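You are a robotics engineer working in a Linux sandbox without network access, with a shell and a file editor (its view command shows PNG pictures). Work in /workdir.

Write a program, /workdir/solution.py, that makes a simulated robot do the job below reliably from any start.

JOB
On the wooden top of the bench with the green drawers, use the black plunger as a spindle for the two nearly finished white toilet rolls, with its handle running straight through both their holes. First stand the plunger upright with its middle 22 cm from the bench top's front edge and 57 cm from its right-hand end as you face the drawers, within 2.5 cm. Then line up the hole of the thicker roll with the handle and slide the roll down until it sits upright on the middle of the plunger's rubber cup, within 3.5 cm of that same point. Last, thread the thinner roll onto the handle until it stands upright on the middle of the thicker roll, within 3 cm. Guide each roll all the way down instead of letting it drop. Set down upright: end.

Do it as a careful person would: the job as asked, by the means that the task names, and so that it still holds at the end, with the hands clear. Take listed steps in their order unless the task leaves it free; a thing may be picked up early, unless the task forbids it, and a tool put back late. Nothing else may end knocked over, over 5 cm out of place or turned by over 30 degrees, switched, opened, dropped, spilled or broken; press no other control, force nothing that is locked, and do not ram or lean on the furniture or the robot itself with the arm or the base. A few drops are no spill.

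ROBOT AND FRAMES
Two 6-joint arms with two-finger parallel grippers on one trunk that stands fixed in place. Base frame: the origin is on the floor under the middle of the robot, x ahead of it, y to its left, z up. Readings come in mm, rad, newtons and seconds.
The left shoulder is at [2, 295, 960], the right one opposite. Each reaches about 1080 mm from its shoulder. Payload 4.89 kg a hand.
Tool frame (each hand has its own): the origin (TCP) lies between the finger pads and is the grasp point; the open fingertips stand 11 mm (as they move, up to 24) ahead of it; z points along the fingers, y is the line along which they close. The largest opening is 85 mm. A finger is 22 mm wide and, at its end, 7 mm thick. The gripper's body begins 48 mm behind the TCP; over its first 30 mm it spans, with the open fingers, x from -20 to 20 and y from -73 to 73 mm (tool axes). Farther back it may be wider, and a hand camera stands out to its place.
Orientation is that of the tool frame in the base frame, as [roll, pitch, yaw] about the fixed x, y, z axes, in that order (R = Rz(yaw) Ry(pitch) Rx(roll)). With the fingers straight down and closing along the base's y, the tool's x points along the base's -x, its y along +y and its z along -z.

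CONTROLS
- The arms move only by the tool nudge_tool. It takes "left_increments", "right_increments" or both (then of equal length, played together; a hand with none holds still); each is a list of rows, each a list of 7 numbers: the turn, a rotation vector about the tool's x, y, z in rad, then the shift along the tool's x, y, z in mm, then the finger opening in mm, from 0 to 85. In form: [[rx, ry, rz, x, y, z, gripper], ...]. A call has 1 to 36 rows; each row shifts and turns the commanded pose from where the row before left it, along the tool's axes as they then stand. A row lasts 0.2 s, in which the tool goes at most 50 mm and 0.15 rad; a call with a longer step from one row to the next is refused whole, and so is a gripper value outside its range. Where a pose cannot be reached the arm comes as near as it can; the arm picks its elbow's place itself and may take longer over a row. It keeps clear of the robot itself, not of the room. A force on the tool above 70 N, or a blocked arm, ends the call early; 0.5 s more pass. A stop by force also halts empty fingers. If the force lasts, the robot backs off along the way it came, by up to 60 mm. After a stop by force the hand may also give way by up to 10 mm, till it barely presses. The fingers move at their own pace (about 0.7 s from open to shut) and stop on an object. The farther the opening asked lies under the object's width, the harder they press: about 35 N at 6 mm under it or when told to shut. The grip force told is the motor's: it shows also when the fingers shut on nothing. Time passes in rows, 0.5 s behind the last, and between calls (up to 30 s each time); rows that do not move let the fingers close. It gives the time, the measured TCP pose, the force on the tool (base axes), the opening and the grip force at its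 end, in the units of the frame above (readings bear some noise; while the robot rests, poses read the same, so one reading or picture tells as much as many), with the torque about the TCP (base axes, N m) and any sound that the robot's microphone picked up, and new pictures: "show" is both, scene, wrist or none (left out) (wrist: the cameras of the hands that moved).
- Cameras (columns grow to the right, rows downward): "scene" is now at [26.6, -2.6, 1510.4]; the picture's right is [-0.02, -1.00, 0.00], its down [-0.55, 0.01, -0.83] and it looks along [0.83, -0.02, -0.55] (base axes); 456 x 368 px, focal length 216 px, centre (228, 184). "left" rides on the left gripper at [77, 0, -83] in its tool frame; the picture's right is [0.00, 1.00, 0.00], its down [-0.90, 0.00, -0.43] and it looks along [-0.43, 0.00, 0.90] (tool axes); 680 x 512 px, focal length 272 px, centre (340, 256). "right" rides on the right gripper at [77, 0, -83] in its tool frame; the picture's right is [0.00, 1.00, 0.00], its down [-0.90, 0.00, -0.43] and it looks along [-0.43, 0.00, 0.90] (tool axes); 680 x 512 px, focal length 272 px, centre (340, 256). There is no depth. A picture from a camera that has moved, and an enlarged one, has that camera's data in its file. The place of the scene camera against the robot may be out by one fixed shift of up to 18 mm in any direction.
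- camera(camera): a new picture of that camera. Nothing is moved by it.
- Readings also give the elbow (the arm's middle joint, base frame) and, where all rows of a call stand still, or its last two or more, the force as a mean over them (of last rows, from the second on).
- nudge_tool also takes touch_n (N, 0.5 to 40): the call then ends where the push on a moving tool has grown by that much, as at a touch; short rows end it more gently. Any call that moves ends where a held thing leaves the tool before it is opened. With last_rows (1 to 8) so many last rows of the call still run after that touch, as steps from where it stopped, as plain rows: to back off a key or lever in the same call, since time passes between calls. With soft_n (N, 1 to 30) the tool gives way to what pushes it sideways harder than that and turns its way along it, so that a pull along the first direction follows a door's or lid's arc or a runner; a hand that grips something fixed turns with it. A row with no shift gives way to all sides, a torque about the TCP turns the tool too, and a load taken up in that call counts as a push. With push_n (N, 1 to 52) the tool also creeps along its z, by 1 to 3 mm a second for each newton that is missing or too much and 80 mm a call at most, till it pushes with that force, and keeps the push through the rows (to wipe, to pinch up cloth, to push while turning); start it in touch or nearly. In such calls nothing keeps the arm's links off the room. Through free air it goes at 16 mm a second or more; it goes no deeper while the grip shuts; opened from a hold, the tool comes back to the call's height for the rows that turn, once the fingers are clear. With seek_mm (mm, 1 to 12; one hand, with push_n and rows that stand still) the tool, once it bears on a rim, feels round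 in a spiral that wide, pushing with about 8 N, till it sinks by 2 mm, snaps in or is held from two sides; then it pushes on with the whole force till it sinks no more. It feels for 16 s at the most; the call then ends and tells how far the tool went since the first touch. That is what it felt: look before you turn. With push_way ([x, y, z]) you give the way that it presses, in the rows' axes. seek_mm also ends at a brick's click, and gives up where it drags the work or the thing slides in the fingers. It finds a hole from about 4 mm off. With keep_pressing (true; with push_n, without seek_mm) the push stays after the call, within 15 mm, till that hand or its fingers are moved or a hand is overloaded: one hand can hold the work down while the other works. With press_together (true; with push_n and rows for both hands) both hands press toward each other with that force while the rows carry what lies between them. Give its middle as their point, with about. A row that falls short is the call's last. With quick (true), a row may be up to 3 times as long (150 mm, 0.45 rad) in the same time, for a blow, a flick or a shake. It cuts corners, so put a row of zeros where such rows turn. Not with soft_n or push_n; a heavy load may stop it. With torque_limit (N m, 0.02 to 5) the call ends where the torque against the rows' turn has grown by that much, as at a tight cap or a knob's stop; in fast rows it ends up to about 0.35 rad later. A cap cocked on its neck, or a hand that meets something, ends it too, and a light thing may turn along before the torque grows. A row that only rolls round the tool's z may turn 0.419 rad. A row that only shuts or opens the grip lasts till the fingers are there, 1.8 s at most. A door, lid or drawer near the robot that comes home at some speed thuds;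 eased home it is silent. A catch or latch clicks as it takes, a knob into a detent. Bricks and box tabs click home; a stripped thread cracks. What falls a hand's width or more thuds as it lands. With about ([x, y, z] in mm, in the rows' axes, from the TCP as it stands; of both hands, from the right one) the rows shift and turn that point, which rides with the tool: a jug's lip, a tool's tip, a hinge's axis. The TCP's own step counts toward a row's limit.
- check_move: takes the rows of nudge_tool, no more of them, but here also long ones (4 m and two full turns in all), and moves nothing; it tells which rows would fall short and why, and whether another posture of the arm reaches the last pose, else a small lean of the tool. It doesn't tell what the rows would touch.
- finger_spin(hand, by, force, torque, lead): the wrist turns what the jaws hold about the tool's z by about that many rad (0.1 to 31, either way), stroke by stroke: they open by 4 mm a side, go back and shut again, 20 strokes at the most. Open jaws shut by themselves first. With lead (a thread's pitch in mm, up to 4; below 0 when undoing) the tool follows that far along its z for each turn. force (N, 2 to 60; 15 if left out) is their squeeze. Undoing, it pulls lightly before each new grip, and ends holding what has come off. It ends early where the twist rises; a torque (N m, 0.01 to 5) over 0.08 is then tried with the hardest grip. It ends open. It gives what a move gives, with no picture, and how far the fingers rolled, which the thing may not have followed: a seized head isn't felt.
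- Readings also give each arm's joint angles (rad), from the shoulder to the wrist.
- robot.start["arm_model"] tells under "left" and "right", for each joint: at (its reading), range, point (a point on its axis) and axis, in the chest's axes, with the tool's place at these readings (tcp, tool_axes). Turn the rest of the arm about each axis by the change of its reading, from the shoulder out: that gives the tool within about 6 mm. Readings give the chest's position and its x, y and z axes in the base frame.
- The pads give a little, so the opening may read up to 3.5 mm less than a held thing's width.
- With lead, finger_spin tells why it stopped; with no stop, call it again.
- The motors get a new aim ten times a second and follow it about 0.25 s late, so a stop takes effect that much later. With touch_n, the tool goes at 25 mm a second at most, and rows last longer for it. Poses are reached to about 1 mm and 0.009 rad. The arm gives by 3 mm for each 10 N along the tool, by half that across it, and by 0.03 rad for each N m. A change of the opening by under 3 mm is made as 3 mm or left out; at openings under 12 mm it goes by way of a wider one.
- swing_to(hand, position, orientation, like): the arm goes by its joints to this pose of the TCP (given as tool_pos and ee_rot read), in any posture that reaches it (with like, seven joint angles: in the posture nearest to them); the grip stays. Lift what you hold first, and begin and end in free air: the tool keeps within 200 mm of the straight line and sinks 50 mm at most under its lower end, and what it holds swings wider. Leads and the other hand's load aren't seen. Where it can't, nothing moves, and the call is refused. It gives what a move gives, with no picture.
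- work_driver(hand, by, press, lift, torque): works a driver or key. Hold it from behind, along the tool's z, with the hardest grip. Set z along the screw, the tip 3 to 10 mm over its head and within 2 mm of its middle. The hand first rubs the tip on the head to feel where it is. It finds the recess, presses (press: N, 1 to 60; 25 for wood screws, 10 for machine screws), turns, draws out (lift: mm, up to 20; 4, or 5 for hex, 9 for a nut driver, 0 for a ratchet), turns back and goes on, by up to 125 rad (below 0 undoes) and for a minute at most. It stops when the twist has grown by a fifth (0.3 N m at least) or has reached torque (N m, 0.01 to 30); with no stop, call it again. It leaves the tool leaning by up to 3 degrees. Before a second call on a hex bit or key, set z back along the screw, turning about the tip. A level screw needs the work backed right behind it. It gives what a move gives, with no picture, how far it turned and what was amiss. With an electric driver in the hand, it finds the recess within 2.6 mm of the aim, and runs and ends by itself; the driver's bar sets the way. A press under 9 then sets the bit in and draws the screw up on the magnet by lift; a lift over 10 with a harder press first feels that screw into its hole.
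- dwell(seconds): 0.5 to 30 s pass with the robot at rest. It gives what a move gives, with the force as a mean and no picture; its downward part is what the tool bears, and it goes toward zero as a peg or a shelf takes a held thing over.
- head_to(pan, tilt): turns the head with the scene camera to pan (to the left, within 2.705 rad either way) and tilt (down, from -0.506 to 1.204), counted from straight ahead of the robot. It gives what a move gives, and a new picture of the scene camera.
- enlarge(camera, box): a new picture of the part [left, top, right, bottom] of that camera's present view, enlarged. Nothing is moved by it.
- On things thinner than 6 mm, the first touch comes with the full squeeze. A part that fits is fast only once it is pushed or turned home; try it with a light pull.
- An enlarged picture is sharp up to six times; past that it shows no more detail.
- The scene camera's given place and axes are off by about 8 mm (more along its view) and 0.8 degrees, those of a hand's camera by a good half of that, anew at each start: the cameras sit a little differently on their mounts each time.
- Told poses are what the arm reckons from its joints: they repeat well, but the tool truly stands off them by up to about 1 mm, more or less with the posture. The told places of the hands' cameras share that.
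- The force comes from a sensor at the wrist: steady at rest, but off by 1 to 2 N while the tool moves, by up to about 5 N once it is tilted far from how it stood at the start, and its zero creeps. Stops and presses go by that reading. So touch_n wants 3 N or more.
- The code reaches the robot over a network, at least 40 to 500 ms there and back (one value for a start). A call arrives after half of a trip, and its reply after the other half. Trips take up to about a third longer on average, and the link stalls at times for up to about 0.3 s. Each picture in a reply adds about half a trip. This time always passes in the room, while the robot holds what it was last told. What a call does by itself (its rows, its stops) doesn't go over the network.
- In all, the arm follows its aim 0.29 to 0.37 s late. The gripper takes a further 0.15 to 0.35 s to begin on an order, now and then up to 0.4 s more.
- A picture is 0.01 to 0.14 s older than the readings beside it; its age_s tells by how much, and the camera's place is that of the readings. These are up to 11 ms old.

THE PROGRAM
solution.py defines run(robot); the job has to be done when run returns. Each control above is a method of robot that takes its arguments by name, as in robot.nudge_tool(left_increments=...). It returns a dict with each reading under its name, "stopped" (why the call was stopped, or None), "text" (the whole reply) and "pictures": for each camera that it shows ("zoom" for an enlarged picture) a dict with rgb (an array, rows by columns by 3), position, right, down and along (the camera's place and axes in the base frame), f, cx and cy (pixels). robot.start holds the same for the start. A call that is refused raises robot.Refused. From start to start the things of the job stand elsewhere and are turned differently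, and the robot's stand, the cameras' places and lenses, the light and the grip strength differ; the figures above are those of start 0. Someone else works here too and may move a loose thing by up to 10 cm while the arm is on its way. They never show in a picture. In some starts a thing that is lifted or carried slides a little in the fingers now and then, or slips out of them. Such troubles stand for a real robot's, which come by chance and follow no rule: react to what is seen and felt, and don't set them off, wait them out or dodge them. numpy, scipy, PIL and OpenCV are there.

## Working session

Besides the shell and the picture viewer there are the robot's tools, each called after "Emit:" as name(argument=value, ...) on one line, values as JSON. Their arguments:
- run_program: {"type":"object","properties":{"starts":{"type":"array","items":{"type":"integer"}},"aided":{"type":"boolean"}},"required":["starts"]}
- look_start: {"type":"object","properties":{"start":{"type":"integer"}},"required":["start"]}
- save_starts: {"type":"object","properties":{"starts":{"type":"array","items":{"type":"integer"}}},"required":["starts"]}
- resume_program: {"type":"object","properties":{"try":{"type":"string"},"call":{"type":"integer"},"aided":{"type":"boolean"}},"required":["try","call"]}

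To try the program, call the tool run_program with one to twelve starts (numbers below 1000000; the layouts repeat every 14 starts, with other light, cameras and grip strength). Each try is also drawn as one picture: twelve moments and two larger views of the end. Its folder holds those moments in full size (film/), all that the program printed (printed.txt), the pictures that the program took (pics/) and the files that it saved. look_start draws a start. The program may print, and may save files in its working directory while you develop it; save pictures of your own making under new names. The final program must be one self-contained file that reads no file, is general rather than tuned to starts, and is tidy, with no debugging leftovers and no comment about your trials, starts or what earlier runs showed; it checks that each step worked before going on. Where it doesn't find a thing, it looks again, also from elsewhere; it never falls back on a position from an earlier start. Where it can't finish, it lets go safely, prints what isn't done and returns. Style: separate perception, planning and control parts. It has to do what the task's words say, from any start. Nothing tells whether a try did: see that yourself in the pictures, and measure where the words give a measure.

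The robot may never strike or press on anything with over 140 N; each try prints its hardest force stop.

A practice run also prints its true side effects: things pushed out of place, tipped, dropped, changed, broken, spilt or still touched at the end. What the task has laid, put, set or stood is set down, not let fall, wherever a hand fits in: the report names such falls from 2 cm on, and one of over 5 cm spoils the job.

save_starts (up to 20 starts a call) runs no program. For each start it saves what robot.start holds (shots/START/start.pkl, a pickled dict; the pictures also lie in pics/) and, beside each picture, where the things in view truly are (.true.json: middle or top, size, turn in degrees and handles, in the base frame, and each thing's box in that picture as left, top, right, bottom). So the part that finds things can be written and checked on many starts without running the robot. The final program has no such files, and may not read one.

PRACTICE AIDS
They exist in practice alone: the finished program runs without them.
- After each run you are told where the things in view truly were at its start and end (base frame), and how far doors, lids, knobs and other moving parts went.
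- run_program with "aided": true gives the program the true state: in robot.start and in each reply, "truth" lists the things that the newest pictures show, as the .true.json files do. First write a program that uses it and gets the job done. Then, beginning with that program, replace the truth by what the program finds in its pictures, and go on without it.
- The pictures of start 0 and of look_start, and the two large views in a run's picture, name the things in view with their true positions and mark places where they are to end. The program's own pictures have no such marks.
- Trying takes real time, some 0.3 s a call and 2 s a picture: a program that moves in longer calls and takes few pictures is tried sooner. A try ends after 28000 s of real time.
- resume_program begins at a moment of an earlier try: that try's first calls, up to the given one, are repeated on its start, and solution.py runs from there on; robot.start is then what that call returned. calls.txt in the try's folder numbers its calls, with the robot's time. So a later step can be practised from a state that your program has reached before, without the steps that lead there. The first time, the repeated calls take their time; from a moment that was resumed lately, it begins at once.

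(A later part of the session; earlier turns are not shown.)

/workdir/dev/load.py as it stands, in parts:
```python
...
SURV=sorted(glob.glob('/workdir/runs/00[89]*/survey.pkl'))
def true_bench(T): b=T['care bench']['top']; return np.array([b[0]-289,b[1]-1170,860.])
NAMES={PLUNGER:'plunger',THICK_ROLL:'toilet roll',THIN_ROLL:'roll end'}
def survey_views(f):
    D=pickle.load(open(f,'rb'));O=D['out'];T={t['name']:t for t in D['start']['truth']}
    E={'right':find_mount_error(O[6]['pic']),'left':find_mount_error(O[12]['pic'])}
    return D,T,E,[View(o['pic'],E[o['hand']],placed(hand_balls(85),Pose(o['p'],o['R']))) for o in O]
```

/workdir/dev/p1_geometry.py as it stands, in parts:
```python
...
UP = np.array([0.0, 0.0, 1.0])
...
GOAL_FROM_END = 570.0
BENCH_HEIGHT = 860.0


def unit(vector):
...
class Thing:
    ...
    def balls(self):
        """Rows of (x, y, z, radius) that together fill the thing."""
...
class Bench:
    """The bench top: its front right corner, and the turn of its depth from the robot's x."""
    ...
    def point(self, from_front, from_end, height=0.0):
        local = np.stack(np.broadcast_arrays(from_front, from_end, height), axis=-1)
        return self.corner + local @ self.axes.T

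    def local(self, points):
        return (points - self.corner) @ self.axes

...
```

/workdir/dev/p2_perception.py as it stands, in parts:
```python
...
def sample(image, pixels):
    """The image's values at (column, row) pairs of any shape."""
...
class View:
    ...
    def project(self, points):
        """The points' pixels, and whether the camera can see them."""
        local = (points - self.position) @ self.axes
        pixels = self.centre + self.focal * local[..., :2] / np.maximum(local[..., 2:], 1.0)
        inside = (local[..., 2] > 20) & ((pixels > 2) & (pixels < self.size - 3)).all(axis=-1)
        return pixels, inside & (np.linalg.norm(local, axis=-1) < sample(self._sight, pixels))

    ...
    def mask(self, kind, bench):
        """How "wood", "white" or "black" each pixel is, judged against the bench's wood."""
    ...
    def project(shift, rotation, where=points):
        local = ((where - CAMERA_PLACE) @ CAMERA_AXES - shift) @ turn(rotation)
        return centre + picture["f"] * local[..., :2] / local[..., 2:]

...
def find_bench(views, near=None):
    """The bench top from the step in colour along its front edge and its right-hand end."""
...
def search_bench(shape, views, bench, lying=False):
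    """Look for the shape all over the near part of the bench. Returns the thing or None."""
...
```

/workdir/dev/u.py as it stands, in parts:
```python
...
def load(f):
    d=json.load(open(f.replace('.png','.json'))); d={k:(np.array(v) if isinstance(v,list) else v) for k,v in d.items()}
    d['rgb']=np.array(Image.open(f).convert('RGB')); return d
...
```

```bash
cd /workdir; cat dev/p2_perception.py; cat dev/load.py; cat dev/t1.py
```

```text
# ======================================================================================
# Perception: cameras, the bench, the things and the clutter
# ======================================================================================

CAMERA_PLACE = np.array([77.0, 0.0, -82.65])
CAMERA_AXES = np.column_stack([(0, 1, 0), (-0.9026, 0, -0.4305), (-0.4305, 0, 0.9026)])

# Straight edges of one half of the open gripper as its camera sees them (tool frame).
GRIPPER_EDGES = np.array([
    (10.07, 44.70, 8.88, 9.92, 50.10, 8.92),            # finger tip
    (-10.62, 42.55, -26.11, -10.62, 42.54, 3.89),       # far edge of the pad
    (-2.85, 42.54, 10.82, 7.80, 42.54, 10.64),          # front edge of the pad
    (6.97, 63.35, -31.86, 7.05, 68.07, -33.61),         # finger's foot
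    (12.24, 73.51, -41.81, 12.09, 73.18, -45.70),       # outer link
    (10.32, 9.35, -48.47, 10.24, 12.89, -48.44),        # palm
    (10.14, 1.44, -50.12, 10.09, 5.28, -49.06),         # palm's notch
    (10.98, 15.20, -50.66, 15.52, 14.57, -55.77),       # palm's side
]).reshape(-1, 2, 3)


def sample(image, pixels):
    """The image's values at (column, row) pairs of any shape."""
    flat = pixels.reshape(-1, 2).astype(np.float32)
    padded = np.resize(flat, (max(1, math.ceil(len(flat) / 1024)), 1024, 2))
    values = cv2.remap(image, padded, None, cv2.INTER_LINEAR, borderMode=cv2.BORDER_REPLICATE)
    return values.reshape((-1,) + image.shape[2:])[:len(flat)].reshape(
        pixels.shape[:-1] + image.shape[2:])


def ramp(value, none, full):
    return np.clip((value - none) / (full - none), 0, 1).astype(np.float32)


class View:
    """A picture with its camera's true place. `blockers` are balls that hide part of it."""

    def __init__(self, picture, mount_error=np.zeros(6), blockers=()):
        told = np.column_stack([picture[name] for name in ("right", "down", "along")])
        told = Rotation.from_matrix(told).as_matrix()
        self.position = np.asarray(picture["position"], float) + told @ mount_error[:3]
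        self.axes = told @ turn(mount_error[3:])
        self.focal = float(picture["f"])
        self.centre = np.array([picture["cx"], picture["cy"]]) - 0.5
        self.colour = np.log(np.asarray(picture["rgb"], np.float32) + 8)
        self.size = np.array(self.colour.shape[1::-1])
        smooth = cv2.GaussianBlur(self.colour, (0, 0), 1.0)
        self.brightness = smooth.mean(axis=2)
        self.yellowness = smooth[..., 0] - smooth[..., 2]
        self.greenness = smooth[..., 1] - (smooth[..., 0] + smooth[..., 2]) / 2
        self._sight = self._sight_range(blockers)
        self._edges = {}
        self._masks = {}

    def _sight_range(self, blockers):
        """For each pixel, how far the camera sees before a blocker comes."""
        columns, rows = np.meshgrid(*(np.arange(1.5, size, 4) for size in self.size))
        plane = (np.dstack([columns, rows]) - self.centre) / self.focal
        rays = unit(np.dstack([plane, np.ones_like(rows)])) @ self.axes.T
        sight = np.full(rows.shape, 1e5, np.float32)
        for *centre, radius in blockers:
            offset = centre - self.position
            if np.linalg.norm(offset) > radius + 12:
                along = rays @ offset
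                hit = (along > 0) & (offset @ offset - along ** 2 < radius ** 2)
                sight[hit] = np.minimum(sight, along - radius - 10)[hit]
        return cv2.resize(sight, tuple(self.size), interpolation=cv2.INTER_NEAREST)

    def project(self, points):
        """The points' pixels, and whether the camera can see them."""
        local = (points - self.position) @ self.axes
        pixels = self.centre + self.focal * local[..., :2] / np.maximum(local[..., 2:], 1.0)
        inside = (local[..., 2] > 20) & ((pixels > 2) & (pixels < self.size - 3)).all(axis=-1)
        return pixels, inside & (np.linalg.norm(local, axis=-1) < sample(self._sight, pixels))

    def edge_strength(self, pixels, normals, blur):
        """From 0 to 1: how clearly an edge with that normal (base frame) runs through a pixel."""
        if blur not in self._edges:
            smooth = cv2.GaussianBlur(self.colour, (0, 0), blur)
            dx, dy = (blur / 8 * cv2.Sobel(smooth, cv2.CV_32F, *order) for order in np.eye(2, dtype=int))
            self._edges[blur] = np.dstack([(a * b).mean(axis=2)
                                           for a, b in ((dx, dx), (dx, dy), (dy, dy))])
        xx, xy, yy = np.moveaxis(sample(self._edges[blur], pixels), -1, 0)
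        nx, ny = np.moveaxis(unit(normals @ self.axes[:, :2] + 1e-9), -1, 0)
        across = np.maximum(xx * nx * nx + 2 * xy * nx * ny + yy * ny * ny, 0)
        edge = np.maximum(np.sqrt(across) - np.sqrt(np.maximum(xx + yy - across, 0)), 0)
        return edge / (edge + 0.04)

    def mask(self, kind, bench):
        """How "wood", "white" or "black" each pixel is, judged against the bench's wood."""
        if not self._masks:
            pixels, seen = self.project(bench.point(*np.mgrid[5:300:6, 5:1200:6]))
            channels = (self.brightness, self.yellowness, self.greenness)
            values = [sample(channel, pixels[seen]) for channel in channels]
            if seen.sum() < 40:
                return None
            wooden = np.abs(values[1] - np.percentile(values[1], 75)) < 0.08
            bright, yellow, green = (channel - np.median(value[wooden])
                                     for channel, value in zip(channels, values))
            self._masks = {
                "white": ramp(yellow, -0.07, -0.17) * ramp(bright, -0.9, -0.6),
                "black": ramp(bright, -0.55, -0.9) * ramp(yellow, -0.04, -0.12),
                "wood": ((yellow > -0.085) & (yellow < 0.16) & (np.abs(green) < 0.04)
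                         & (bright > -0.95)).astype(np.float32)}
        return self._masks[kind]


def find_mount_error(picture):
    """How a hand's camera truly sits on its mount, from the outline of the open gripper."""
    grey = cv2.GaussianBlur(np.asarray(picture["rgb"], np.float32).mean(axis=2), (0, 0), 0.7)
    centre = np.array([picture["cx"], picture["cy"]]) - 0.5
    edges = np.vstack([GRIPPER_EDGES, GRIPPER_EDGES[:, ::-1] * (1, -1, 1)])
    shares = np.linspace(0, 1, 7)[:, None]
    points = (edges[:, :1] * (1 - shares) + edges[:, 1:] * shares).reshape(-1, 3)
    ahead = points + np.repeat(edges[:, 1] - edges[:, 0], len(shares), axis=0) / 100

    def project(shift, rotation, where=points):
        local = ((where - CAMERA_PLACE) @ CAMERA_AXES - shift) @ turn(rotation)
        return centre + picture["f"] * local[..., :2] / local[..., 2:]

    error = np.zeros(6)
    along = unit(project(error[:3], error[3:], ahead) - project(error[:3], error[3:]))
    outward = np.c_[along[:, 1], -along[:, 0]]
    shifts = np.mgrid[-11:11.1, -11:11.1, -15:15.1:1.5].reshape(3, -1).T
    pixels = project(shifts[:, None], error[3:])
    contrast = sample(grey, pixels + 5 * outward) - sample(grey, pixels - 5 * outward)
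    error[:3] = shifts[np.clip(contrast, -50, 50).mean(axis=1).argmax()]
    spread = np.array([4, 4, 4, 0.006, 0.006, 0.006])
    for reach in (7, 5, 3, 3):
        pixels = project(error[:3], error[3:])
        steps = np.arange(-reach - 0.5, reach + 0.6, 0.25)
        profile = sample(grey, pixels[:, None] + outward[:, None] * steps[:, None])
        rise = profile[:, 4:] - profile[:, :-4]
        near = np.abs(np.arange(rise.shape[1]) - rise.argmax(axis=1)[:, None]) < 7
        weight = np.maximum(rise - 0.5 * rise.max(axis=1, keepdims=True), 0) * near + 1e-9
        found = pixels + outward * (weight @ steps[2:-2] / weight.sum(axis=1))[:, None]
        clear = (rise.max(axis=1) > 8) & ((pixels > 3) & (pixels < 2 * centre - 3)).all(axis=1)

        def misses(guess):
            return ((project(guess[:3], guess[3:]) - found) * outward).sum(axis=1)[clear]

        error = least_squares(lambda guess: np.r_[misses(guess), 0.3 * guess / spread], error,
                              loss="cauchy", f_scale=reach / 6, x_scale=spread).x
    return error if (np.abs(misses(error)) < 0.6).sum() > len(points) / 2 else None


def find_bench(views, near=None):
    """The bench top from the step in colour along its front edge and its right-hand end."""
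    def contrast(corners, yaws, front, gap):
        inward = np.c_[np.cos(yaws), np.sin(yaws), 0 * yaws][:, None]
        leftward = np.cross(UP, inward)
        along, across = (leftward, inward) if front else (inward, leftward)
        points = corners[:, None] + along * np.linspace(10, 900 if front else 380, 60)[:, None]
        total, count = 0.0, 15.0
        for view in views:
            (inner, seen), (outer, too) = (view.project(points + side * gap * across)
                                           for side in (1, -1))
            step = sample(view.yellowness, inner) - sample(view.yellowness, outer)
            total = total + (np.clip(step, -0.25, 0.25) * (seen & too)).sum(axis=1)
            count = count + (seen & too).sum(axis=1)
        return total / count

    if near is None:
        bench = Bench(np.array([650.0, -500.0, BENCH_HEIGHT]), 0.0)
        stages = ((240, 0.3, 500, 16), (24, 0.03, 24, 8))
    else:
        bench = near
        stages = ((45, 0.05, 45, 7), (6, 0.008, 6, 2.5))
    for depth, swing, width, gap in stages:
        shifts, swings = np.mgrid[-depth:depth:31j, -swing:swing:21j].reshape(2, -1)
        yaws = bench.yaw + swings
        corners = bench.point(shifts, 450) - 450 * np.c_[-np.sin(yaws), np.cos(yaws), 0 * yaws]
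        front = contrast(corners, yaws, True, gap)
        bench = Bench(corners[front.argmax()], yaws[front.argmax()])
        corners = bench.point(0, np.linspace(-width, width, 101))
        end = contrast(corners, np.full(len(corners), bench.yaw), False, gap)
        bench = Bench(corners[end.argmax()], bench.yaw)
    return bench if min(front.max(), end.max()) > 0.035 else None


class Outline:
    """The edges of one shape in one view, for many places (feet and axes) at once."""

    def __init__(self, shape, view, feet, axes, spacing=7.0):
        self.feet, self.axes = feet[:, None], axes[:, None]
        self.eye = view.position
        offsets = self.eye - self.feet
        self.eye_height = (offsets * self.axes).sum(axis=-1)
        beside = offsets - self.eye_height[..., None] * self.axes
        self.eye_radius = np.linalg.norm(beside, axis=-1) + 1e-6
        self.facing = beside / self.eye_radius[..., None]
        self.sideways = np.cross(self.axes, self.facing)
        parts = [self._side(low, high, spacing)
                 for low, high in zip(shape.profile, shape.profile[1:]) if high[1] - low[1] > 5]
        parts.append(self._rim(shape.radius, 0, -1, spacing))
        if shape.bore:
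            parts.append(self._rim(shape.radius, shape.height, 1, spacing))
        self.outer_count = sum(part[0].shape[1] for part in parts)
        if shape.bore:
            parts += [self._rim(shape.bore, height, end, spacing, bore=True)
                      for height, end in ((0, -1), (shape.height, 1))]
        self.points, self.normals, self.valid = (np.concatenate(part, axis=1) for part in zip(*parts))

    def _outward(self, cosine, sine):
        return cosine[..., None] * self.facing + sine[..., None] * self.sideways

    def _side(self, low, high, spacing):
        count = max(1, round((high[1] - low[1]) / spacing))
        shares = np.tile((np.arange(count) + 0.5) / count, 2)
        radius, height = (a + shares * (b - a) for a, b in zip(low, high))
        slope = (low[0] - high[0]) / (high[1] - low[1])
        cosine = (radius - slope * (self.eye_height - height)) / self.eye_radius
        sine = np.repeat((-1, 1), count) * np.sqrt(np.maximum(1 - cosine ** 2, 0))
        outward = self._outward(np.clip(cosine, -1, 1), sine)
        points = self.feet + height[:, None] * self.axes + radius[:, None] * outward
        return points, unit(outward + slope * self.axes), np.abs(cosine) < 1

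    def _rim(self, radius, height, end, spacing, bore=False):
        angles = np.linspace(0, 2 * math.pi, int(2 * math.pi * radius / spacing), endpoint=False)
        outward = self._outward(np.cos(angles), np.sin(angles))
        points = self.feet + height * self.axes + radius * outward
        normals = unit(np.cross(np.cross(self.axes, outward), points - self.eye) + 1e-9)
        normals *= np.sign((normals * (outward + end * self.axes)).sum(axis=-1, keepdims=True))
        end_on = end * (self.eye_height - height) / self.eye_radius
        side_seen = self.eye_radius * np.cos(angles) > radius
        valid = np.broadcast_to(end_on > 0.15, side_seen.shape) if bore else (end_on > 0) != side_seen
        return points, normals, valid


def edge_match(shape, views, feet, axes, step, span=None):
    """From 0 to 1 for each place: how well the shape's outline lies on edges in the views."""
    total, count = 0.0, 4.0
    for view in views:
        outline = Outline(shape, view, feet, axes)
        pixels, seen = view.project(outline.points)
        seen &= outline.valid
        if span is not None:
            heights = ((outline.points - outline.feet) * outline.axes).sum(axis=-1)
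            seen &= (heights > span[0]) & (heights < span[1])
        scale = view.focal / np.linalg.norm(feet.mean(axis=0) - view.position)
        blur = 0.8 * 2 ** int(np.clip(round(math.log2(0.6 * step * scale / 0.8)), 0, 3))
        total = total + (view.edge_strength(pixels, outline.normals, blur) * seen).sum(axis=1)
        count = count + seen.sum(axis=1)
    return total / np.maximum(count, np.median(count))


def colour_match(shape, views, bench, feet, axes):
    """For each place: how much more of the shape's colour lies inside its outline than outside."""
    total, count = np.zeros(len(feet)), 10.0
    for view in views:
        mask = view.mask("white" if shape.bore else "black", bench)
        if mask is None:
            continue
        outline = Outline(shape, view, feet, axes, spacing=14.0)
        points, normals, valid = (part[:, :outline.outer_count] for part in
                                  (outline.points, outline.normals, outline.valid))
        heights = ((points - outline.feet) * outline.axes).sum(axis=-1)
        (outer, seen), (inner, too), (deep, _) = (view.project(points + offset * normals)
                                                  for offset in (6, -5, -15))
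        seen &= too & valid & (heights < CUP_HEIGHT)
        inside = (sample(mask, inner) + sample(mask, deep)) / 2
        total += ((inside - 0.8 * sample(mask, outer)) * seen).sum(axis=1)
        count = count + seen.sum(axis=1)
    return total / count


def fit_thing(guess, views, shifts, tilts=(), pivot=None, span=None):
    """Move the guess until its outline lies best on the views' edges.

    `shifts` holds (direction, reach in mm) and `tilts` holds (hinge axis, reach in degrees);
    the hinges run through the point of the axis at the height `pivot`.
    Returns the thing and its edge match.
    """
    shape = guess.shape
    pivot = shape.height / 2 if pivot is None else pivot
    lever = max(pivot, shape.height - pivot)
    twists = np.array([np.r_[direction, 0, 0, 0] for direction, _ in shifts]
                      + [np.r_[0, 0, 0, hinge / lever] for hinge, _ in tilts])
    reaches = np.array([reach for _, reach in shifts]
                       + [math.radians(reach) * lever for _, reach in tilts])

    def places(amounts):
        twist = amounts @ twists
        axes = Rotation.from_rotvec(twist[:, 3:]).apply(guess.axis)
        return guess.at(pivot) + twist[:, :3] - pivot * axes, axes

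    def matches(amounts, step):
        return np.concatenate([edge_match(shape, views, *places(chunk), step, span) for chunk in
                               np.array_split(amounts, math.ceil(len(amounts) / 600))])

    coarse = 3.0
    grid = np.array(list(itertools.product(
        *(coarse * np.arange(-(reach // coarse), reach // coarse + 1) for reach in reaches))))
    best = grid[matches(grid, coarse).argmax()]
    around = np.array(list(itertools.product((0, -1, 1), repeat=len(reaches))))
    for step in (1.5, 0.7, 0.3):
        for _ in range(5):
            grid = np.clip(best + step * around, -reaches, reaches)
            scores = matches(grid, step)
            best = grid[scores.argmax()]
            if scores.argmax() == 0:
                break
    feet, axes = places(best[None])
    return Thing(shape, feet[0], axes[0]), scores.max()


def refit_resting(guess, views, reach=12.0):
    """Refine a thing that stands or lies on something level."""
    shifts = [(direction, reach) for direction in np.eye(3)[:2]]
    return fit_thing(guess, views, shifts, [(UP, 14)] if guess.lean > 45 else [])


def search_bench(shape, views, bench, lying=False):
    """Look for the shape all over the near part of the bench. Returns the thing or None."""
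    spots = bench.point(*np.mgrid[0:480:7, 0:1300:7]).reshape(-1, 3)
    middles = spots + UP * (shape.radius if lying else 35)
    coloured, count = np.zeros(len(spots)), 0.5
    for view in views:
        mask = view.mask("white" if shape.bore else "black", bench)
        if mask is not None:
            pixels, seen = view.project(middles)
            coloured, count = coloured + sample(mask, pixels) * seen, count + seen
    likely = coloured / count > 0.4
    if not likely.any():
        return None
    directions = [bearing(degrees) for degrees in range(0, 180, 15)] if lying else [UP]
    axes = np.repeat(directions, likely.sum(), axis=0)
    feet = (np.tile(middles[likely], (len(directions), 1)) - axes * shape.height / 2
            if lying else spots[likely])
    chunks = np.array_split(np.arange(len(feet)), math.ceil(len(feet) / 2000))
    scores = np.concatenate([colour_match(shape, views, bench, feet[chunk], axes[chunk])
                             for chunk in chunks])
    middles = feet + axes * shape.height / 2
    finds = []
    while len(finds) < 4 and scores.max() > 0.2:
        index = scores.argmax()
        scores[np.linalg.norm(middles - middles[index], axis=1) < 30] = 0
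        thing, edges = refit_resting(Thing(shape, feet[index], axes[index]), views)
        colour = colour_match(shape, views, bench, thing.foot[None], thing.axis[None])[0]
        finds.append((edges * colour, edges, colour, thing))
    DEBUG.append([(round(f[1], 2), round(f[2], 2), np.round(f[3].middle)) for f in finds])
    finds = [find for find in finds if find[1] > 0.3 and find[2] > 0.35]
    return max(finds, key=lambda find: find[0])[-1] if finds else None
import pickle,glob,sys,time
DEBUG=[]
for f in sorted(glob.glob('/workdir/dev/p[1-5]_*.py')): exec(compile(open(f).read(),f,'exec'))
np.set_printoptions(linewidth=220,suppress=True,precision=2)
SURV=sorted(glob.glob('/workdir/runs/00[89]*/survey.pkl'))
def true_bench(T): b=T['care bench']['top']; return np.array([b[0]-289,b[1]-1170,860.])
NAMES={PLUNGER:'plunger',THICK_ROLL:'toilet roll',THIN_ROLL:'roll end'}
def survey_views(f):
    D=pickle.load(open(f,'rb'));O=D['out'];T={t['name']:t for t in D['start']['truth']}
    E={'right':find_mount_error(O[6]['pic']),'left':find_mount_error(O[12]['pic'])}
    return D,T,E,[View(o['pic'],E[o['hand']],placed(hand_balls(85),Pose(o['p'],o['R']))) for o in O]
from load import *
for f in SURV:
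    t=time.time();D,T,E,V=survey_views(f);S=D['start']
    SV=[View(S['pictures'][h],E[h],placed(hand_balls(85),Pose(np.array(S[h+'_tool_pos']),Rotation.from_euler('xyz',S[h+'_ee_rot']).as_matrix()))) for h in('left','right')]+[View(S['pictures']['scene'])]
    b0=find_bench(SV);b=find_bench([V[1],V[2]],b0)
    print(f.split('/')[3],'coarse',b0.corner-true_bench(T),round(b0.yaw,3),'fine',b.corner-true_bench(T),round(b.yaw,4),'goal',b.goal-true_bench(T)-[220,570,0])
    for sh in NAMES:
        th=search_bench(sh,[V[i] for i in(0,1,2,3,7,8)],b)
        print('   ',sh.name,None if th is None else th.middle-T[NAMES[sh]]['centre'],[(float(a),float(c)) for a,c,_ in DEBUG[-1]])
    print('   ',round(time.time()-t,1))
```

```bash
cd /workdir; cat dev/base0.py; cat dev/e4.py; cat dev/e5.py; ls runs
```

```text
import math, pickle
import numpy as np
import cv2
from scipy.spatial.transform import Rotation

UP = np.array([0.0, 0.0, 1.0])
def unit(v):
    v = np.asarray(v, float); return v / np.linalg.norm(v)
def rot(v): return Rotation.from_rotvec(v).as_matrix()
def rotvec(R): return Rotation.from_matrix(R).as_rotvec()
def side_R(heading, dip):
    h, d = math.radians(heading), math.radians(dip)
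    z = np.array([math.cos(h)*math.cos(d), math.sin(h)*math.cos(d), -math.sin(d)])
    y = np.array([-math.sin(h), math.cos(h), 0.0])
    return np.column_stack([np.cross(y, z), y, z])

class Hand:
    def __init__(s, robot, name, st):
        s.robot, s.name, s.st = robot, name, st; s.grip = 85.0
    @property
    def p(s): return np.array(s.st['r'][s.name + '_tool_pos'])
    @property
    def R(s): return Rotation.from_euler('xyz', s.st['r'][s.name + '_ee_rot']).as_matrix()
    @property
    def q(s): return np.array(s.st['r'][s.name + '_joint angles'])
    def call(s, rows, **kw):
        r = s.robot.nudge_tool(**{s.name + '_increments': [list(map(float, x)) for x in rows]}, **kw)
        s.st['r'] = r
        return r
    def move(s, p, R=None, step=40, turn=0.12, grip=None, **kw):
        p = np.array(p, float); R = s.R if R is None else R
        if grip is not None: s.grip = grip
        p0, R0 = s.p, s.R
        w = rotvec(R0.T @ R)
        n = max(1, int(math.ceil(max(np.linalg.norm(p - p0) / step, np.linalg.norm(w) / turn))))
        rows = []
        for i in range(n):
            Ri = R0 @ rot(w * i / n)
            rows.append([*(w / n), *(Ri.T @ (p - p0) / n), s.grip])
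        for i in range(0, n, 36):
            r = s.call(rows[i:i + 36], **kw)
            if r['stopped']: break
        if r['stopped']: print('   STOP', r['time'], np.round(s.p), r['stopped'][:90], 'gap', r[s.name+'_finger_gap'])
        return r
    def fingers(s, g, **kw):
        s.grip = g
        r = s.call([[0, 0, 0, 0, 0, 0, g]], **kw)
        s.log = getattr(s,'log',[]) + [(g, r[s.name + '_finger_gap'], r[s.name + '_grasp_force'])]
        return r
def truth(r):
    return {t['name']: t for t in r.get('truth', [])}
def run(robot):
    st={'r':robot.start}
    L,Rr=Hand(robot,'left',st),Hand(robot,'right',st)
    T=truth(robot.start); last={k:np.array(t['centre']) for k,t in T.items() if 'centre' in t}
    def pos(n):
        t=truth(st['r']).get(n)
        if t is None: st['r']=dict(st['r'],truth=robot.camera(camera='scene')['truth']); t=truth(st['r']).get(n)
        return (np.array(t['centre']),t['tilt']) if t else (np.zeros(3),-1)
    def watch(H,tag):
        for n in ('plunger','toilet roll','roll end'):
            p,t=pos(n)
            if np.linalg.norm(p-last[n])>15: print('  moved',n,last[n],p,t,'hand dist',round(np.linalg.norm(H.p-last[n])),tag,st['r']['time']); last[n]=p
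    def inhand(H,n,tag):
        p,t=pos(n); last[n]=p; print('  ',tag,st['r']['time'],np.round(p-H.p),t,st['r'][H.name+'_finger_gap'],st['r'][H.name+'_grasp_force'])
        return np.linalg.norm((p-H.p)[:2])<20 and abs((p-H.p)[2])<(130 if n=='plunger' else 70)
    b=T['care bench']['top']; goal=np.array([b[0]-69,b[1]-600,860.])
    Rr.move([420,-300,1250],side_R(0,30)); watch(Rr,'park')
    Rg=side_R(-15,30); f=unit([Rg[0,2],Rg[1,2],0])
    for d in (250,190,130,70,0):
        P=pos('plunger')[0]; g=np.array([P[0],P[1],1150.]); L.move(g-f*d,Rg); watch(L,d)
    L.fingers(10); print('plunger'); inhand(L,'plunger','grip')
    L.move(g+UP*30,Rg,step=10); inhand(L,'plunger','lift')
    L.move([goal[0],goal[1],1180],Rg,step=20); inhand(L,'plunger','carry')
    r=L.move([goal[0],goal[1],1143],Rg,step=4,touch_n=4); inhand(L,'plunger','down')
    L.fingers(85)
    L.move(L.p-f*150,Rg); L.move([500,300,1200],Rg)
    for name,w in (('toilet roll',48),('roll end',33)):
      for attempt in range(2):
        print(name); Rr.fingers(85)
        P,t=pos(name)
        if t>5: print('tipped',P,t); return
        Rg=side_R(-25 if P[0]>goal[0] else 10,30); f=unit([Rg[0,2],Rg[1,2],0])
        for d,h in ((200,200),(150,140),(110,90),(70,10),(0,0)):
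            P=pos(name)[0]; g=np.array([P[0],P[1],928.]); Rr.move(g-f*d+UP*h,Rg,step=25); watch(Rr,d)
        Rr.fingers(w); inhand(Rr,name,'grip')
        ok=True
        top=pos('plunger')[0]
        R2=side_R(25,30); f2=unit([R2[0,2],R2[1,2],0]); a=np.array([top[0],top[1],1290+68+20.])
        for tag,p,R in (('lift',g+UP*30,Rg),('lift2',g+UP*100,Rg),('high',a-f2*100,R2),('above',a,R2)):
            Rr.move(p,R,step=25)
            if not inhand(Rr,name,tag): ok=False; break
        if not ok:
            st['r']=robot.dwell(seconds=2); print('  lost',pos(name)); Rr.move([500,-200,1150],side_R(10,30)); continue
        o=pos(name)[0]-Rr.p; a[:2]-=o[:2]; Rr.move(a,R2)
        Rr.move(a-UP*140,R2,step=5,touch_n=4); inhand(Rr,name,'on')
        z=(976+49 if w>40 else 1074+50)-o[2]
        Rr.move([a[0],a[1],z+25],R2,step=15); inhand(Rr,name,'low')
        Rr.move([a[0],a[1],z-15],R2,step=3,touch_n=4); inhand(Rr,name,'seat')
        Rr.fingers(85)
        Rr.move(Rr.p-f2*120+UP*30,R2,step=20); last[name]=pos(name)[0]; print('  released',pos(name))
        Rr.move([500,-200,1100],side_R(10,30)); break
def run(robot):
    st={'r':robot.start}
    L,Rr=Hand(robot,'left',st),Hand(robot,'right',st)
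    T=truth(robot.start)
    b=T['care bench']['top']; ex,ry=b[0]-289,b[1]-1170
    out=[]
    def shot(H,p,R):
        H.move(p,R,step=50,turn=0.15); r=robot.camera(camera=H.name)
        out.append(dict(hand=H.name,p=H.p,R=H.R,gap=st['r'][H.name+'_finger_gap'],pic=r['pictures'][H.name],truth=r['truth']))
    L.move([430,380,1300],side_R(0,80))
    shot(Rr,[ex-20,ry+100,1300],side_R(0,90))
    shot(Rr,[ex+80,ry+170,1230],side_R(0,90))
    shot(Rr,[ex+160,ry+400,1230],side_R(0,90))
    shot(Rr,[ex-40,ry+500,1200],side_R(-20,65))
    shot(Rr,[ex-60,ry+100,1150],side_R(30,55))
    shot(Rr,[ex-60,ry+300,1100],side_R(0,30))
    shot(Rr,[520,-250,1390],side_R(0,30))
    Rr.move([450,-350,1250],side_R(0,30))
    shot(L,[ex-20,ry+1000,1300],side_R(0,90))
    shot(L,[ex-60,ry+650,1300],side_R(0,90))
    shot(L,[ex-60,ry+650,1200],side_R(20,60))
    shot(L,[ex-60,ry+1000,1200],side_R(-35,55))
    shot(L,[ex-60,ry+800,1100],side_R(-10,30))
    shot(L,[520,250,1390],side_R(0,30))
    pickle.dump(dict(start=robot.start,out=out),open('survey.pkl','wb'))
002_start0
003_start0
004_start0
005_start0
005_start1
006_start0
006_start1
006_start2
006_start3
006_start4
006_start5
007_start0
007_start1
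007_start10
007_start13
007_start18
007_start5
007_start7
007_start8
008_start0
009_start1
009_start10
009_start13
009_start18
009_start5
009_start7
009_start8
```

```bash
cd /workdir; cat dev/mont.py; ls runs/004_start0 runs/004_start0/pics runs/009_start1/pics; python3 - <<'E'
import pickle,numpy as np,pprint
d=pickle.load(open('shots/0/start.pkl','rb'))
print(d.keys())
pprint.pprint(d['arm_model'],width=200)
D=pickle.load(open('runs/008_start0/survey.pkl','rb'))
for t in D['start']['truth']: print(t)
E
nproc; python3 -c "import scipy,cv2,numpy,sys;print(scipy.__version__,cv2.__version__,numpy.__version__,sys.version)"
```

```text
import sys,glob
from PIL import Image, ImageDraw
def mont(fs,out='/workdir/pics/m.png',cols=3,w=600):
    h=int(w*512/680); rows=(len(fs)+cols-1)//cols
    M=Image.new('RGB',(w*cols,h*rows))
    for i,f in enumerate(fs):
        im=Image.open(f).convert('RGB') if isinstance(f,str) else Image.fromarray(f)
        s=min(w/im.size[0],h/im.size[1]); im=im.resize((int(im.size[0]*s),int(im.size[1]*s)),Image.LANCZOS)
        if isinstance(f,str): ImageDraw.Draw(im).text((3,3),f.split('/')[-1],fill=(255,0,0))
        M.paste(im,(w*(i%cols),h*(i//cols)))
    M.save(out)
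if __name__=='__main__':
    mont(sys.argv[3:],cols=int(sys.argv[1]),w=int(sys.argv[2]))
runs/004_start0:
calls.txt
film
film.png
pics
printed.txt
solution.py

runs/004_start0/pics:
000_left.json
000_left.png
000_right.json
000_right.png
000_scene.json
000_scene.png
004_left.json
004_left.png
006_left.json
006_left.png
007_left.json
007_left.png
011_scene.json
011_scene.png
016_left.json
016_left.png
018_left.json
018_left.png
019_zoom.json
019_zoom.png
020_scene.json
020_scene.png
022_right.json
022_right.png
024_right.json
024_right.png
027_right.json
027_right.png
030_right.json
030_right.png
034_right.json
034_right.png
037_right.json
037_right.png
038_scene.json
038_scene.png
041_right.json
041_right.png
043_right.json
043_right.png
046_right.json
046_right.png
047_zoom.json
047_zoom.png
048_scene.json
048_scene.png
051_right.json
051_right.png
052_zoom.json
052_zoom.png
055_scene.json
055_scene.png
057_right.json
057_right.png
059_right.json
059_right.png
062_right.json
062_right.png
065_right.json
065_right.png
069_right.json
069_right.png
072_right.json
072_right.png
073_scene.json
073_scene.png
076_right.json
076_right.png
078_right.json
078_right.png
081_right.json
081_right.png
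082_zoom.json
082_zoom.png
083_scene.json
083_scene.png
086_right.json
086_right.png
087_zoom.json
087_zoom.png

runs/009_start1/pics:
000_left.json
000_left.png
000_right.json
000_right.png
000_scene.json
000_scene.png
004_right.json
004_right.png
006_right.json
006_right.png
008_right.json
008_right.png
011_right.json
011_right.png
013_right.json
013_right.png
016_right.json
016_right.png
018_right.json
018_right.png
022_left.json
022_left.png
024_left.json
024_left.png
027_left.json
027_left.png
029_left.json
029_left.png
032_left.json
032_left.png
034_left.json
034_left.png
dict_keys(['stopped', 'text', 'time', 'left_tool_pos', 'left_ee_rot', 'left_ft_force', 'left_wrist_torque', 'left_finger_gap', 'left_grasp_force', 'left_joint angles', 'left_elbow', 'right_tool_pos', 'right_ee_rot', 'right_ft_force', 'right_wrist_torque', 'right_finger_gap', 'right_grasp_force', 'right_joint angles', 'right_elbow', 'chest position', 'chest axes', 'head pan, tilt', 'pictures', 'arm_model'])
{'left': {'at': [0.43057, 0.26651, 0.0, 0.2241, 0.49096, 1.5708, 0.43022],
          'axis': [[0.0, 0.0, -1.0], [0.4174, 0.9087, 0.0], [0.0, 0.0, 0.0], [0.4174, 0.9087, 0.0], [-0.4174, -0.9087, 0.0], [0.9087, -0.4174, 0.0004], [-0.0004, 0.0002, 1.0]],
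          'point': [[60.0, 420.0, 0.0], [2.4, 294.6, 0.0], [2.4, 294.6, 0.0], [158.8, 366.9, 410.0], [326.7, 289.8, 755.8], [273.6, 174.4, 755.8], [364.5, 132.6, 655.8]],
          'range': [[-2.96706, 2.96706], [-1.65806, 1.95477], [0.0, 0.0], [0.03491, 2.86234], [-1.15192, 4.76475], [-2.96706, 2.96706], [-3.05433, 3.05433]],
          'slides': [False, False, False, False, False, False, False],
          'tcp': [364.6, 132.6, 513.7],
          'tool_axes': [[-1.0, 0.0004, -0.0004], [0.0004, 1.0, -0.0002], [0.0004, -0.0002, -1.0]]},
 'right': {'at': [0.26372, 0.00349, 0.0, 0.56357, 0.56845, 1.56957, 0.26459],
           'axis': [[0.0, 0.0, 1.0], [-0.2606, 0.9654, 0.0], [0.0, 0.0, 0.0], [-0.2606, 0.9654, 0.0], [0.2606, -0.9654, 0.0], [-0.9654, -0.2606, -0.0014], [0.0011, 0.0015, -1.0]],
           'point': [[60.0, -420.0, 0.0], [24.0, -286.8, 0.0], [24.0, -286.8, 0.0], [59.6, -412.9, 425.0], [262.8, -358.0, 755.7], [229.7, -235.4, 755.7], [326.4, -209.2, 655.8]],
           'range': [[-2.96706, 2.96706], [-1.65806, 1.95477], [0.0, 0.0], [0.03491, 2.86234], [-1.15192, 4.76475], [-2.96706, 2.96706], [-3.05433, 3.05433]],
           'slides': [False, False, False, False, False, False, False],
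           'tcp': [326.5, -208.9, 513.8],
           'tool_axes': [[-1.0, 0.0009, -0.0011], [0.0009, 1.0, 0.0015], [0.0011, 0.0015, -1.0]]}}
{'name': 'plunger', 'centre': [721.0, 256.0, 1075.0], 'size': [135.0, 135.0, 430.0], 'yaw': 92.0, 'tilt': 0, 'foot_top_z': [860.0, 1290.0], 'handles': [[721.0, 256.0, 1182.0]]}
{'name': 'care bench', 'top': [869.0, 600.0, 860.0], 'size': [2280.0, 540.0], 'yaw': -90.0}
{'name': 'toilet roll', 'centre': [706.0, -263.0, 909.0], 'size': [60.0, 60.0, 98.0], 'yaw': 135.0, 'tilt': 0, 'foot_top_z': [860.0, 958.0]}
{'name': 'roll end', 'centre': [664.0, -40.0, 910.0], 'size': [43.0, 43.0, 100.0], 'yaw': 138.0, 'tilt': 0, 'foot_top_z': [860.0, 960.0]}
2
1.16.1 4.12.0 2.3.5 3.13.15 (main, Aug  5 2026, 12:25:43) [GCC 15.3.0]
```

```bash
cd /workdir; python3 dev/mont.py 4 480 $(ls runs/009_start1/pics/*.png | head -16)
```

```text
(no output)
```

View /workdir/pics/m.png

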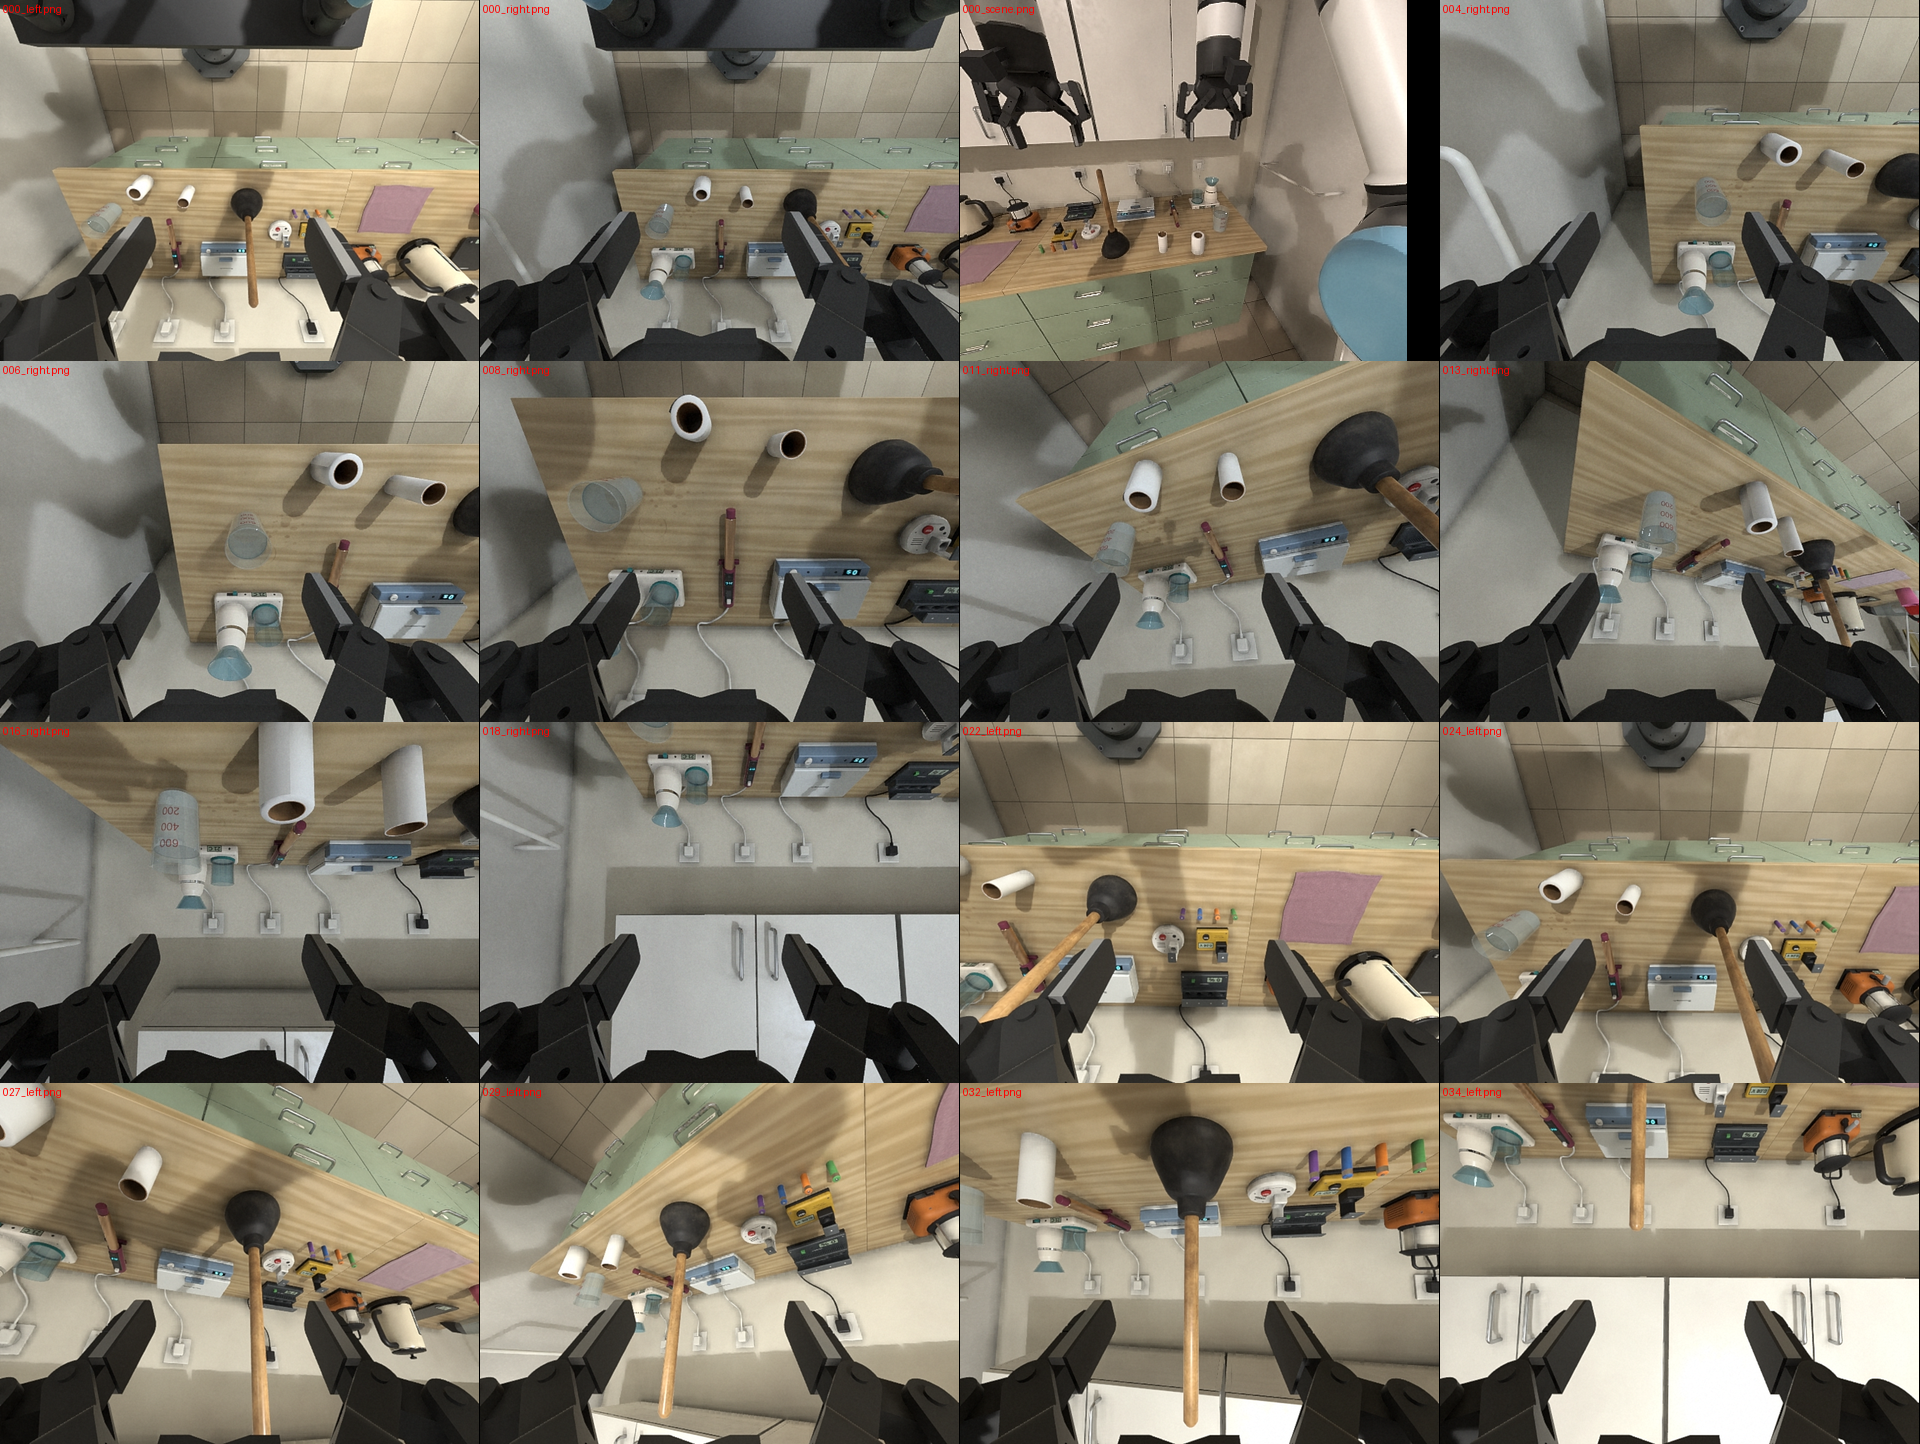

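```bash
cd /workdir/dev; python3 - <<'E'
s=open('p2_perception.py').read()
s=s.replace('''        self._sight = self._sight_range(blockers)
        self._edges = {}
        self._masks = {}

    def _sight_range(self, blockers):
        """For each pixel, how far the camera sees before a blocker comes."""
''','''        self._sight = np.full(self.colour.shape[:2], 1e5, np.float32)
        self._edges = {}
        self._masks = {}
        self.block(blockers)

    def block(self, blockers):
        """Note for each pixel how far the camera sees before one of these balls comes."""
''')
s=s.replace('''        return cv2.resize(sight, tuple(self.size), interpolation=cv2.INTER_NEAREST)
''','''        sight = cv2.resize(sight, tuple(self.size), interpolation=cv2.INTER_NEAREST)
        self._sight = np.minimum(self._sight, sight)
''')
s+='''

class Clutter:
    """What else is on the bench: all the space through which no view sees bare wood."""
    CELL = 6.0
    CELLS = (90, 230, 60)

    def __init__(self, views, bench, things):
        self.bench = bench
        levels = self.CELL * np.arange(self.CELLS[2])
        floor = bench.point(*(self.CELL * np.indices(self.CELLS[:2])))
        heights = np.full(self.CELLS[:2], levels[-1])
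        for view in views:
            for thing in things:
                view.block(thing.balls())
            wood = view.mask("wood", bench)
            if wood is None:
                continue
            wood = cv2.erode(wood, np.ones((3, 3)))
            for level in levels:
                unsure = heights > level
                points = floor[unsure] + level * UP
                pixels, seen = view.project(points)
                rays = points - view.position
                beyond = bench.local(points + rays * level / np.maximum(-rays[:, 2:], 1e-3))
                on_top = (beyond[:, :2] > -1).all(axis=1) & (beyond[:, 0] < BENCH_DEPTH)
                free = seen & on_top & (sample(wood, pixels) > 0.9)
                heights[unsure] = np.where(free, level, heights[unsure])
        heights[:3], heights[:, :3] = heights[3], heights[:, 3:4]
        for thing in things:
            for *centre, radius in thing.balls():
                heights[np.linalg.norm((floor - centre)[..., :2], axis=-1) < radius + 12] = 0
        self.raw = heights.copy()
        heights = ndimage.grey_opening(heights, size=2)
        # The rim of a clear vessel hardly shows, so tall things count as taller and wider.
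        tall = ndimage.grey_dilation(np.where(heights > 60, heights + 35, 0), size=3)
        self.heights = np.maximum(np.where(heights > 12, heights + 6, 0), tall)
        empty = levels >= self.heights[..., None]
        self._room = self.CELL * (ndimage.distance_transform_edt(empty) - 0.5)

    def distance(self, points):
        cells = self.bench.local(points) / self.CELL
        inside = np.clip(cells, 0, np.array(self.CELLS) - 1)
        within = ndimage.map_coordinates(self._room, inside.T, order=1)
        return np.hypot(np.maximum(within, 0), self.CELL * np.linalg.norm(cells - inside, axis=1))
'''
open('p2_perception.py','w').write(s)
s=open('p1_geometry.py').read()
s=s.replace("BENCH_HEIGHT = 860.0\n","BENCH_HEIGHT = 860.0\nBENCH_DEPTH = 560.0\n")
open('p1_geometry.py','w').write(s)
E
cat > t2.py <<'E'
from load import *
import mont
ims=[]
for f in SURV:
    D,T,E,V=survey_views(f)
    b=find_bench([V[1],V[2]],Bench(true_bench(T),0.))
    vs=[V[i] for i in(0,1,2,7,8)]
    things=[search_bench(sh,vs,b) for sh in NAMES]
    t=time.time();C=Clutter(vs,b,things);print(f,round(time.time()-t,2))
    im=cv2.applyColorMap(np.clip(C.heights*1.0,0,255).astype(np.uint8),cv2.COLORMAP_TURBO)[...,::-1]
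    im=cv2.resize(im,None,fx=4,fy=4,interpolation=cv2.INTER_NEAREST)
    for th in things:
        l=b.local(th.foot)/6*4+2; cv2.circle(im,(int(l[1]),int(l[0])),int(th.shape.radius/6*4),(255,255,255),1)
    cv2.circle(im,(int(570/6*4),int(220/6*4)),45,(0,255,0),1)
    ims.append(im[::-1,::-1])
from PIL import Image
Image.fromarray(np.vstack([np.hstack(ims[i:i+2]) for i in range(0,8,2)])).save('/workdir/pics/m.png')
E
python3 t2.py
```

```text
/workdir/runs/008_start0/survey.pkl 0.84
/workdir/runs/009_start1/survey.pkl 0.79
/workdir/runs/009_start10/survey.pkl 0.78
/workdir/runs/009_start13/survey.pkl 0.85
/workdir/runs/009_start18/survey.pkl 0.86
/workdir/runs/009_start5/survey.pkl 0.76
/workdir/runs/009_start7/survey.pkl 0.79
/workdir/runs/009_start8/survey.pkl 0.8
```

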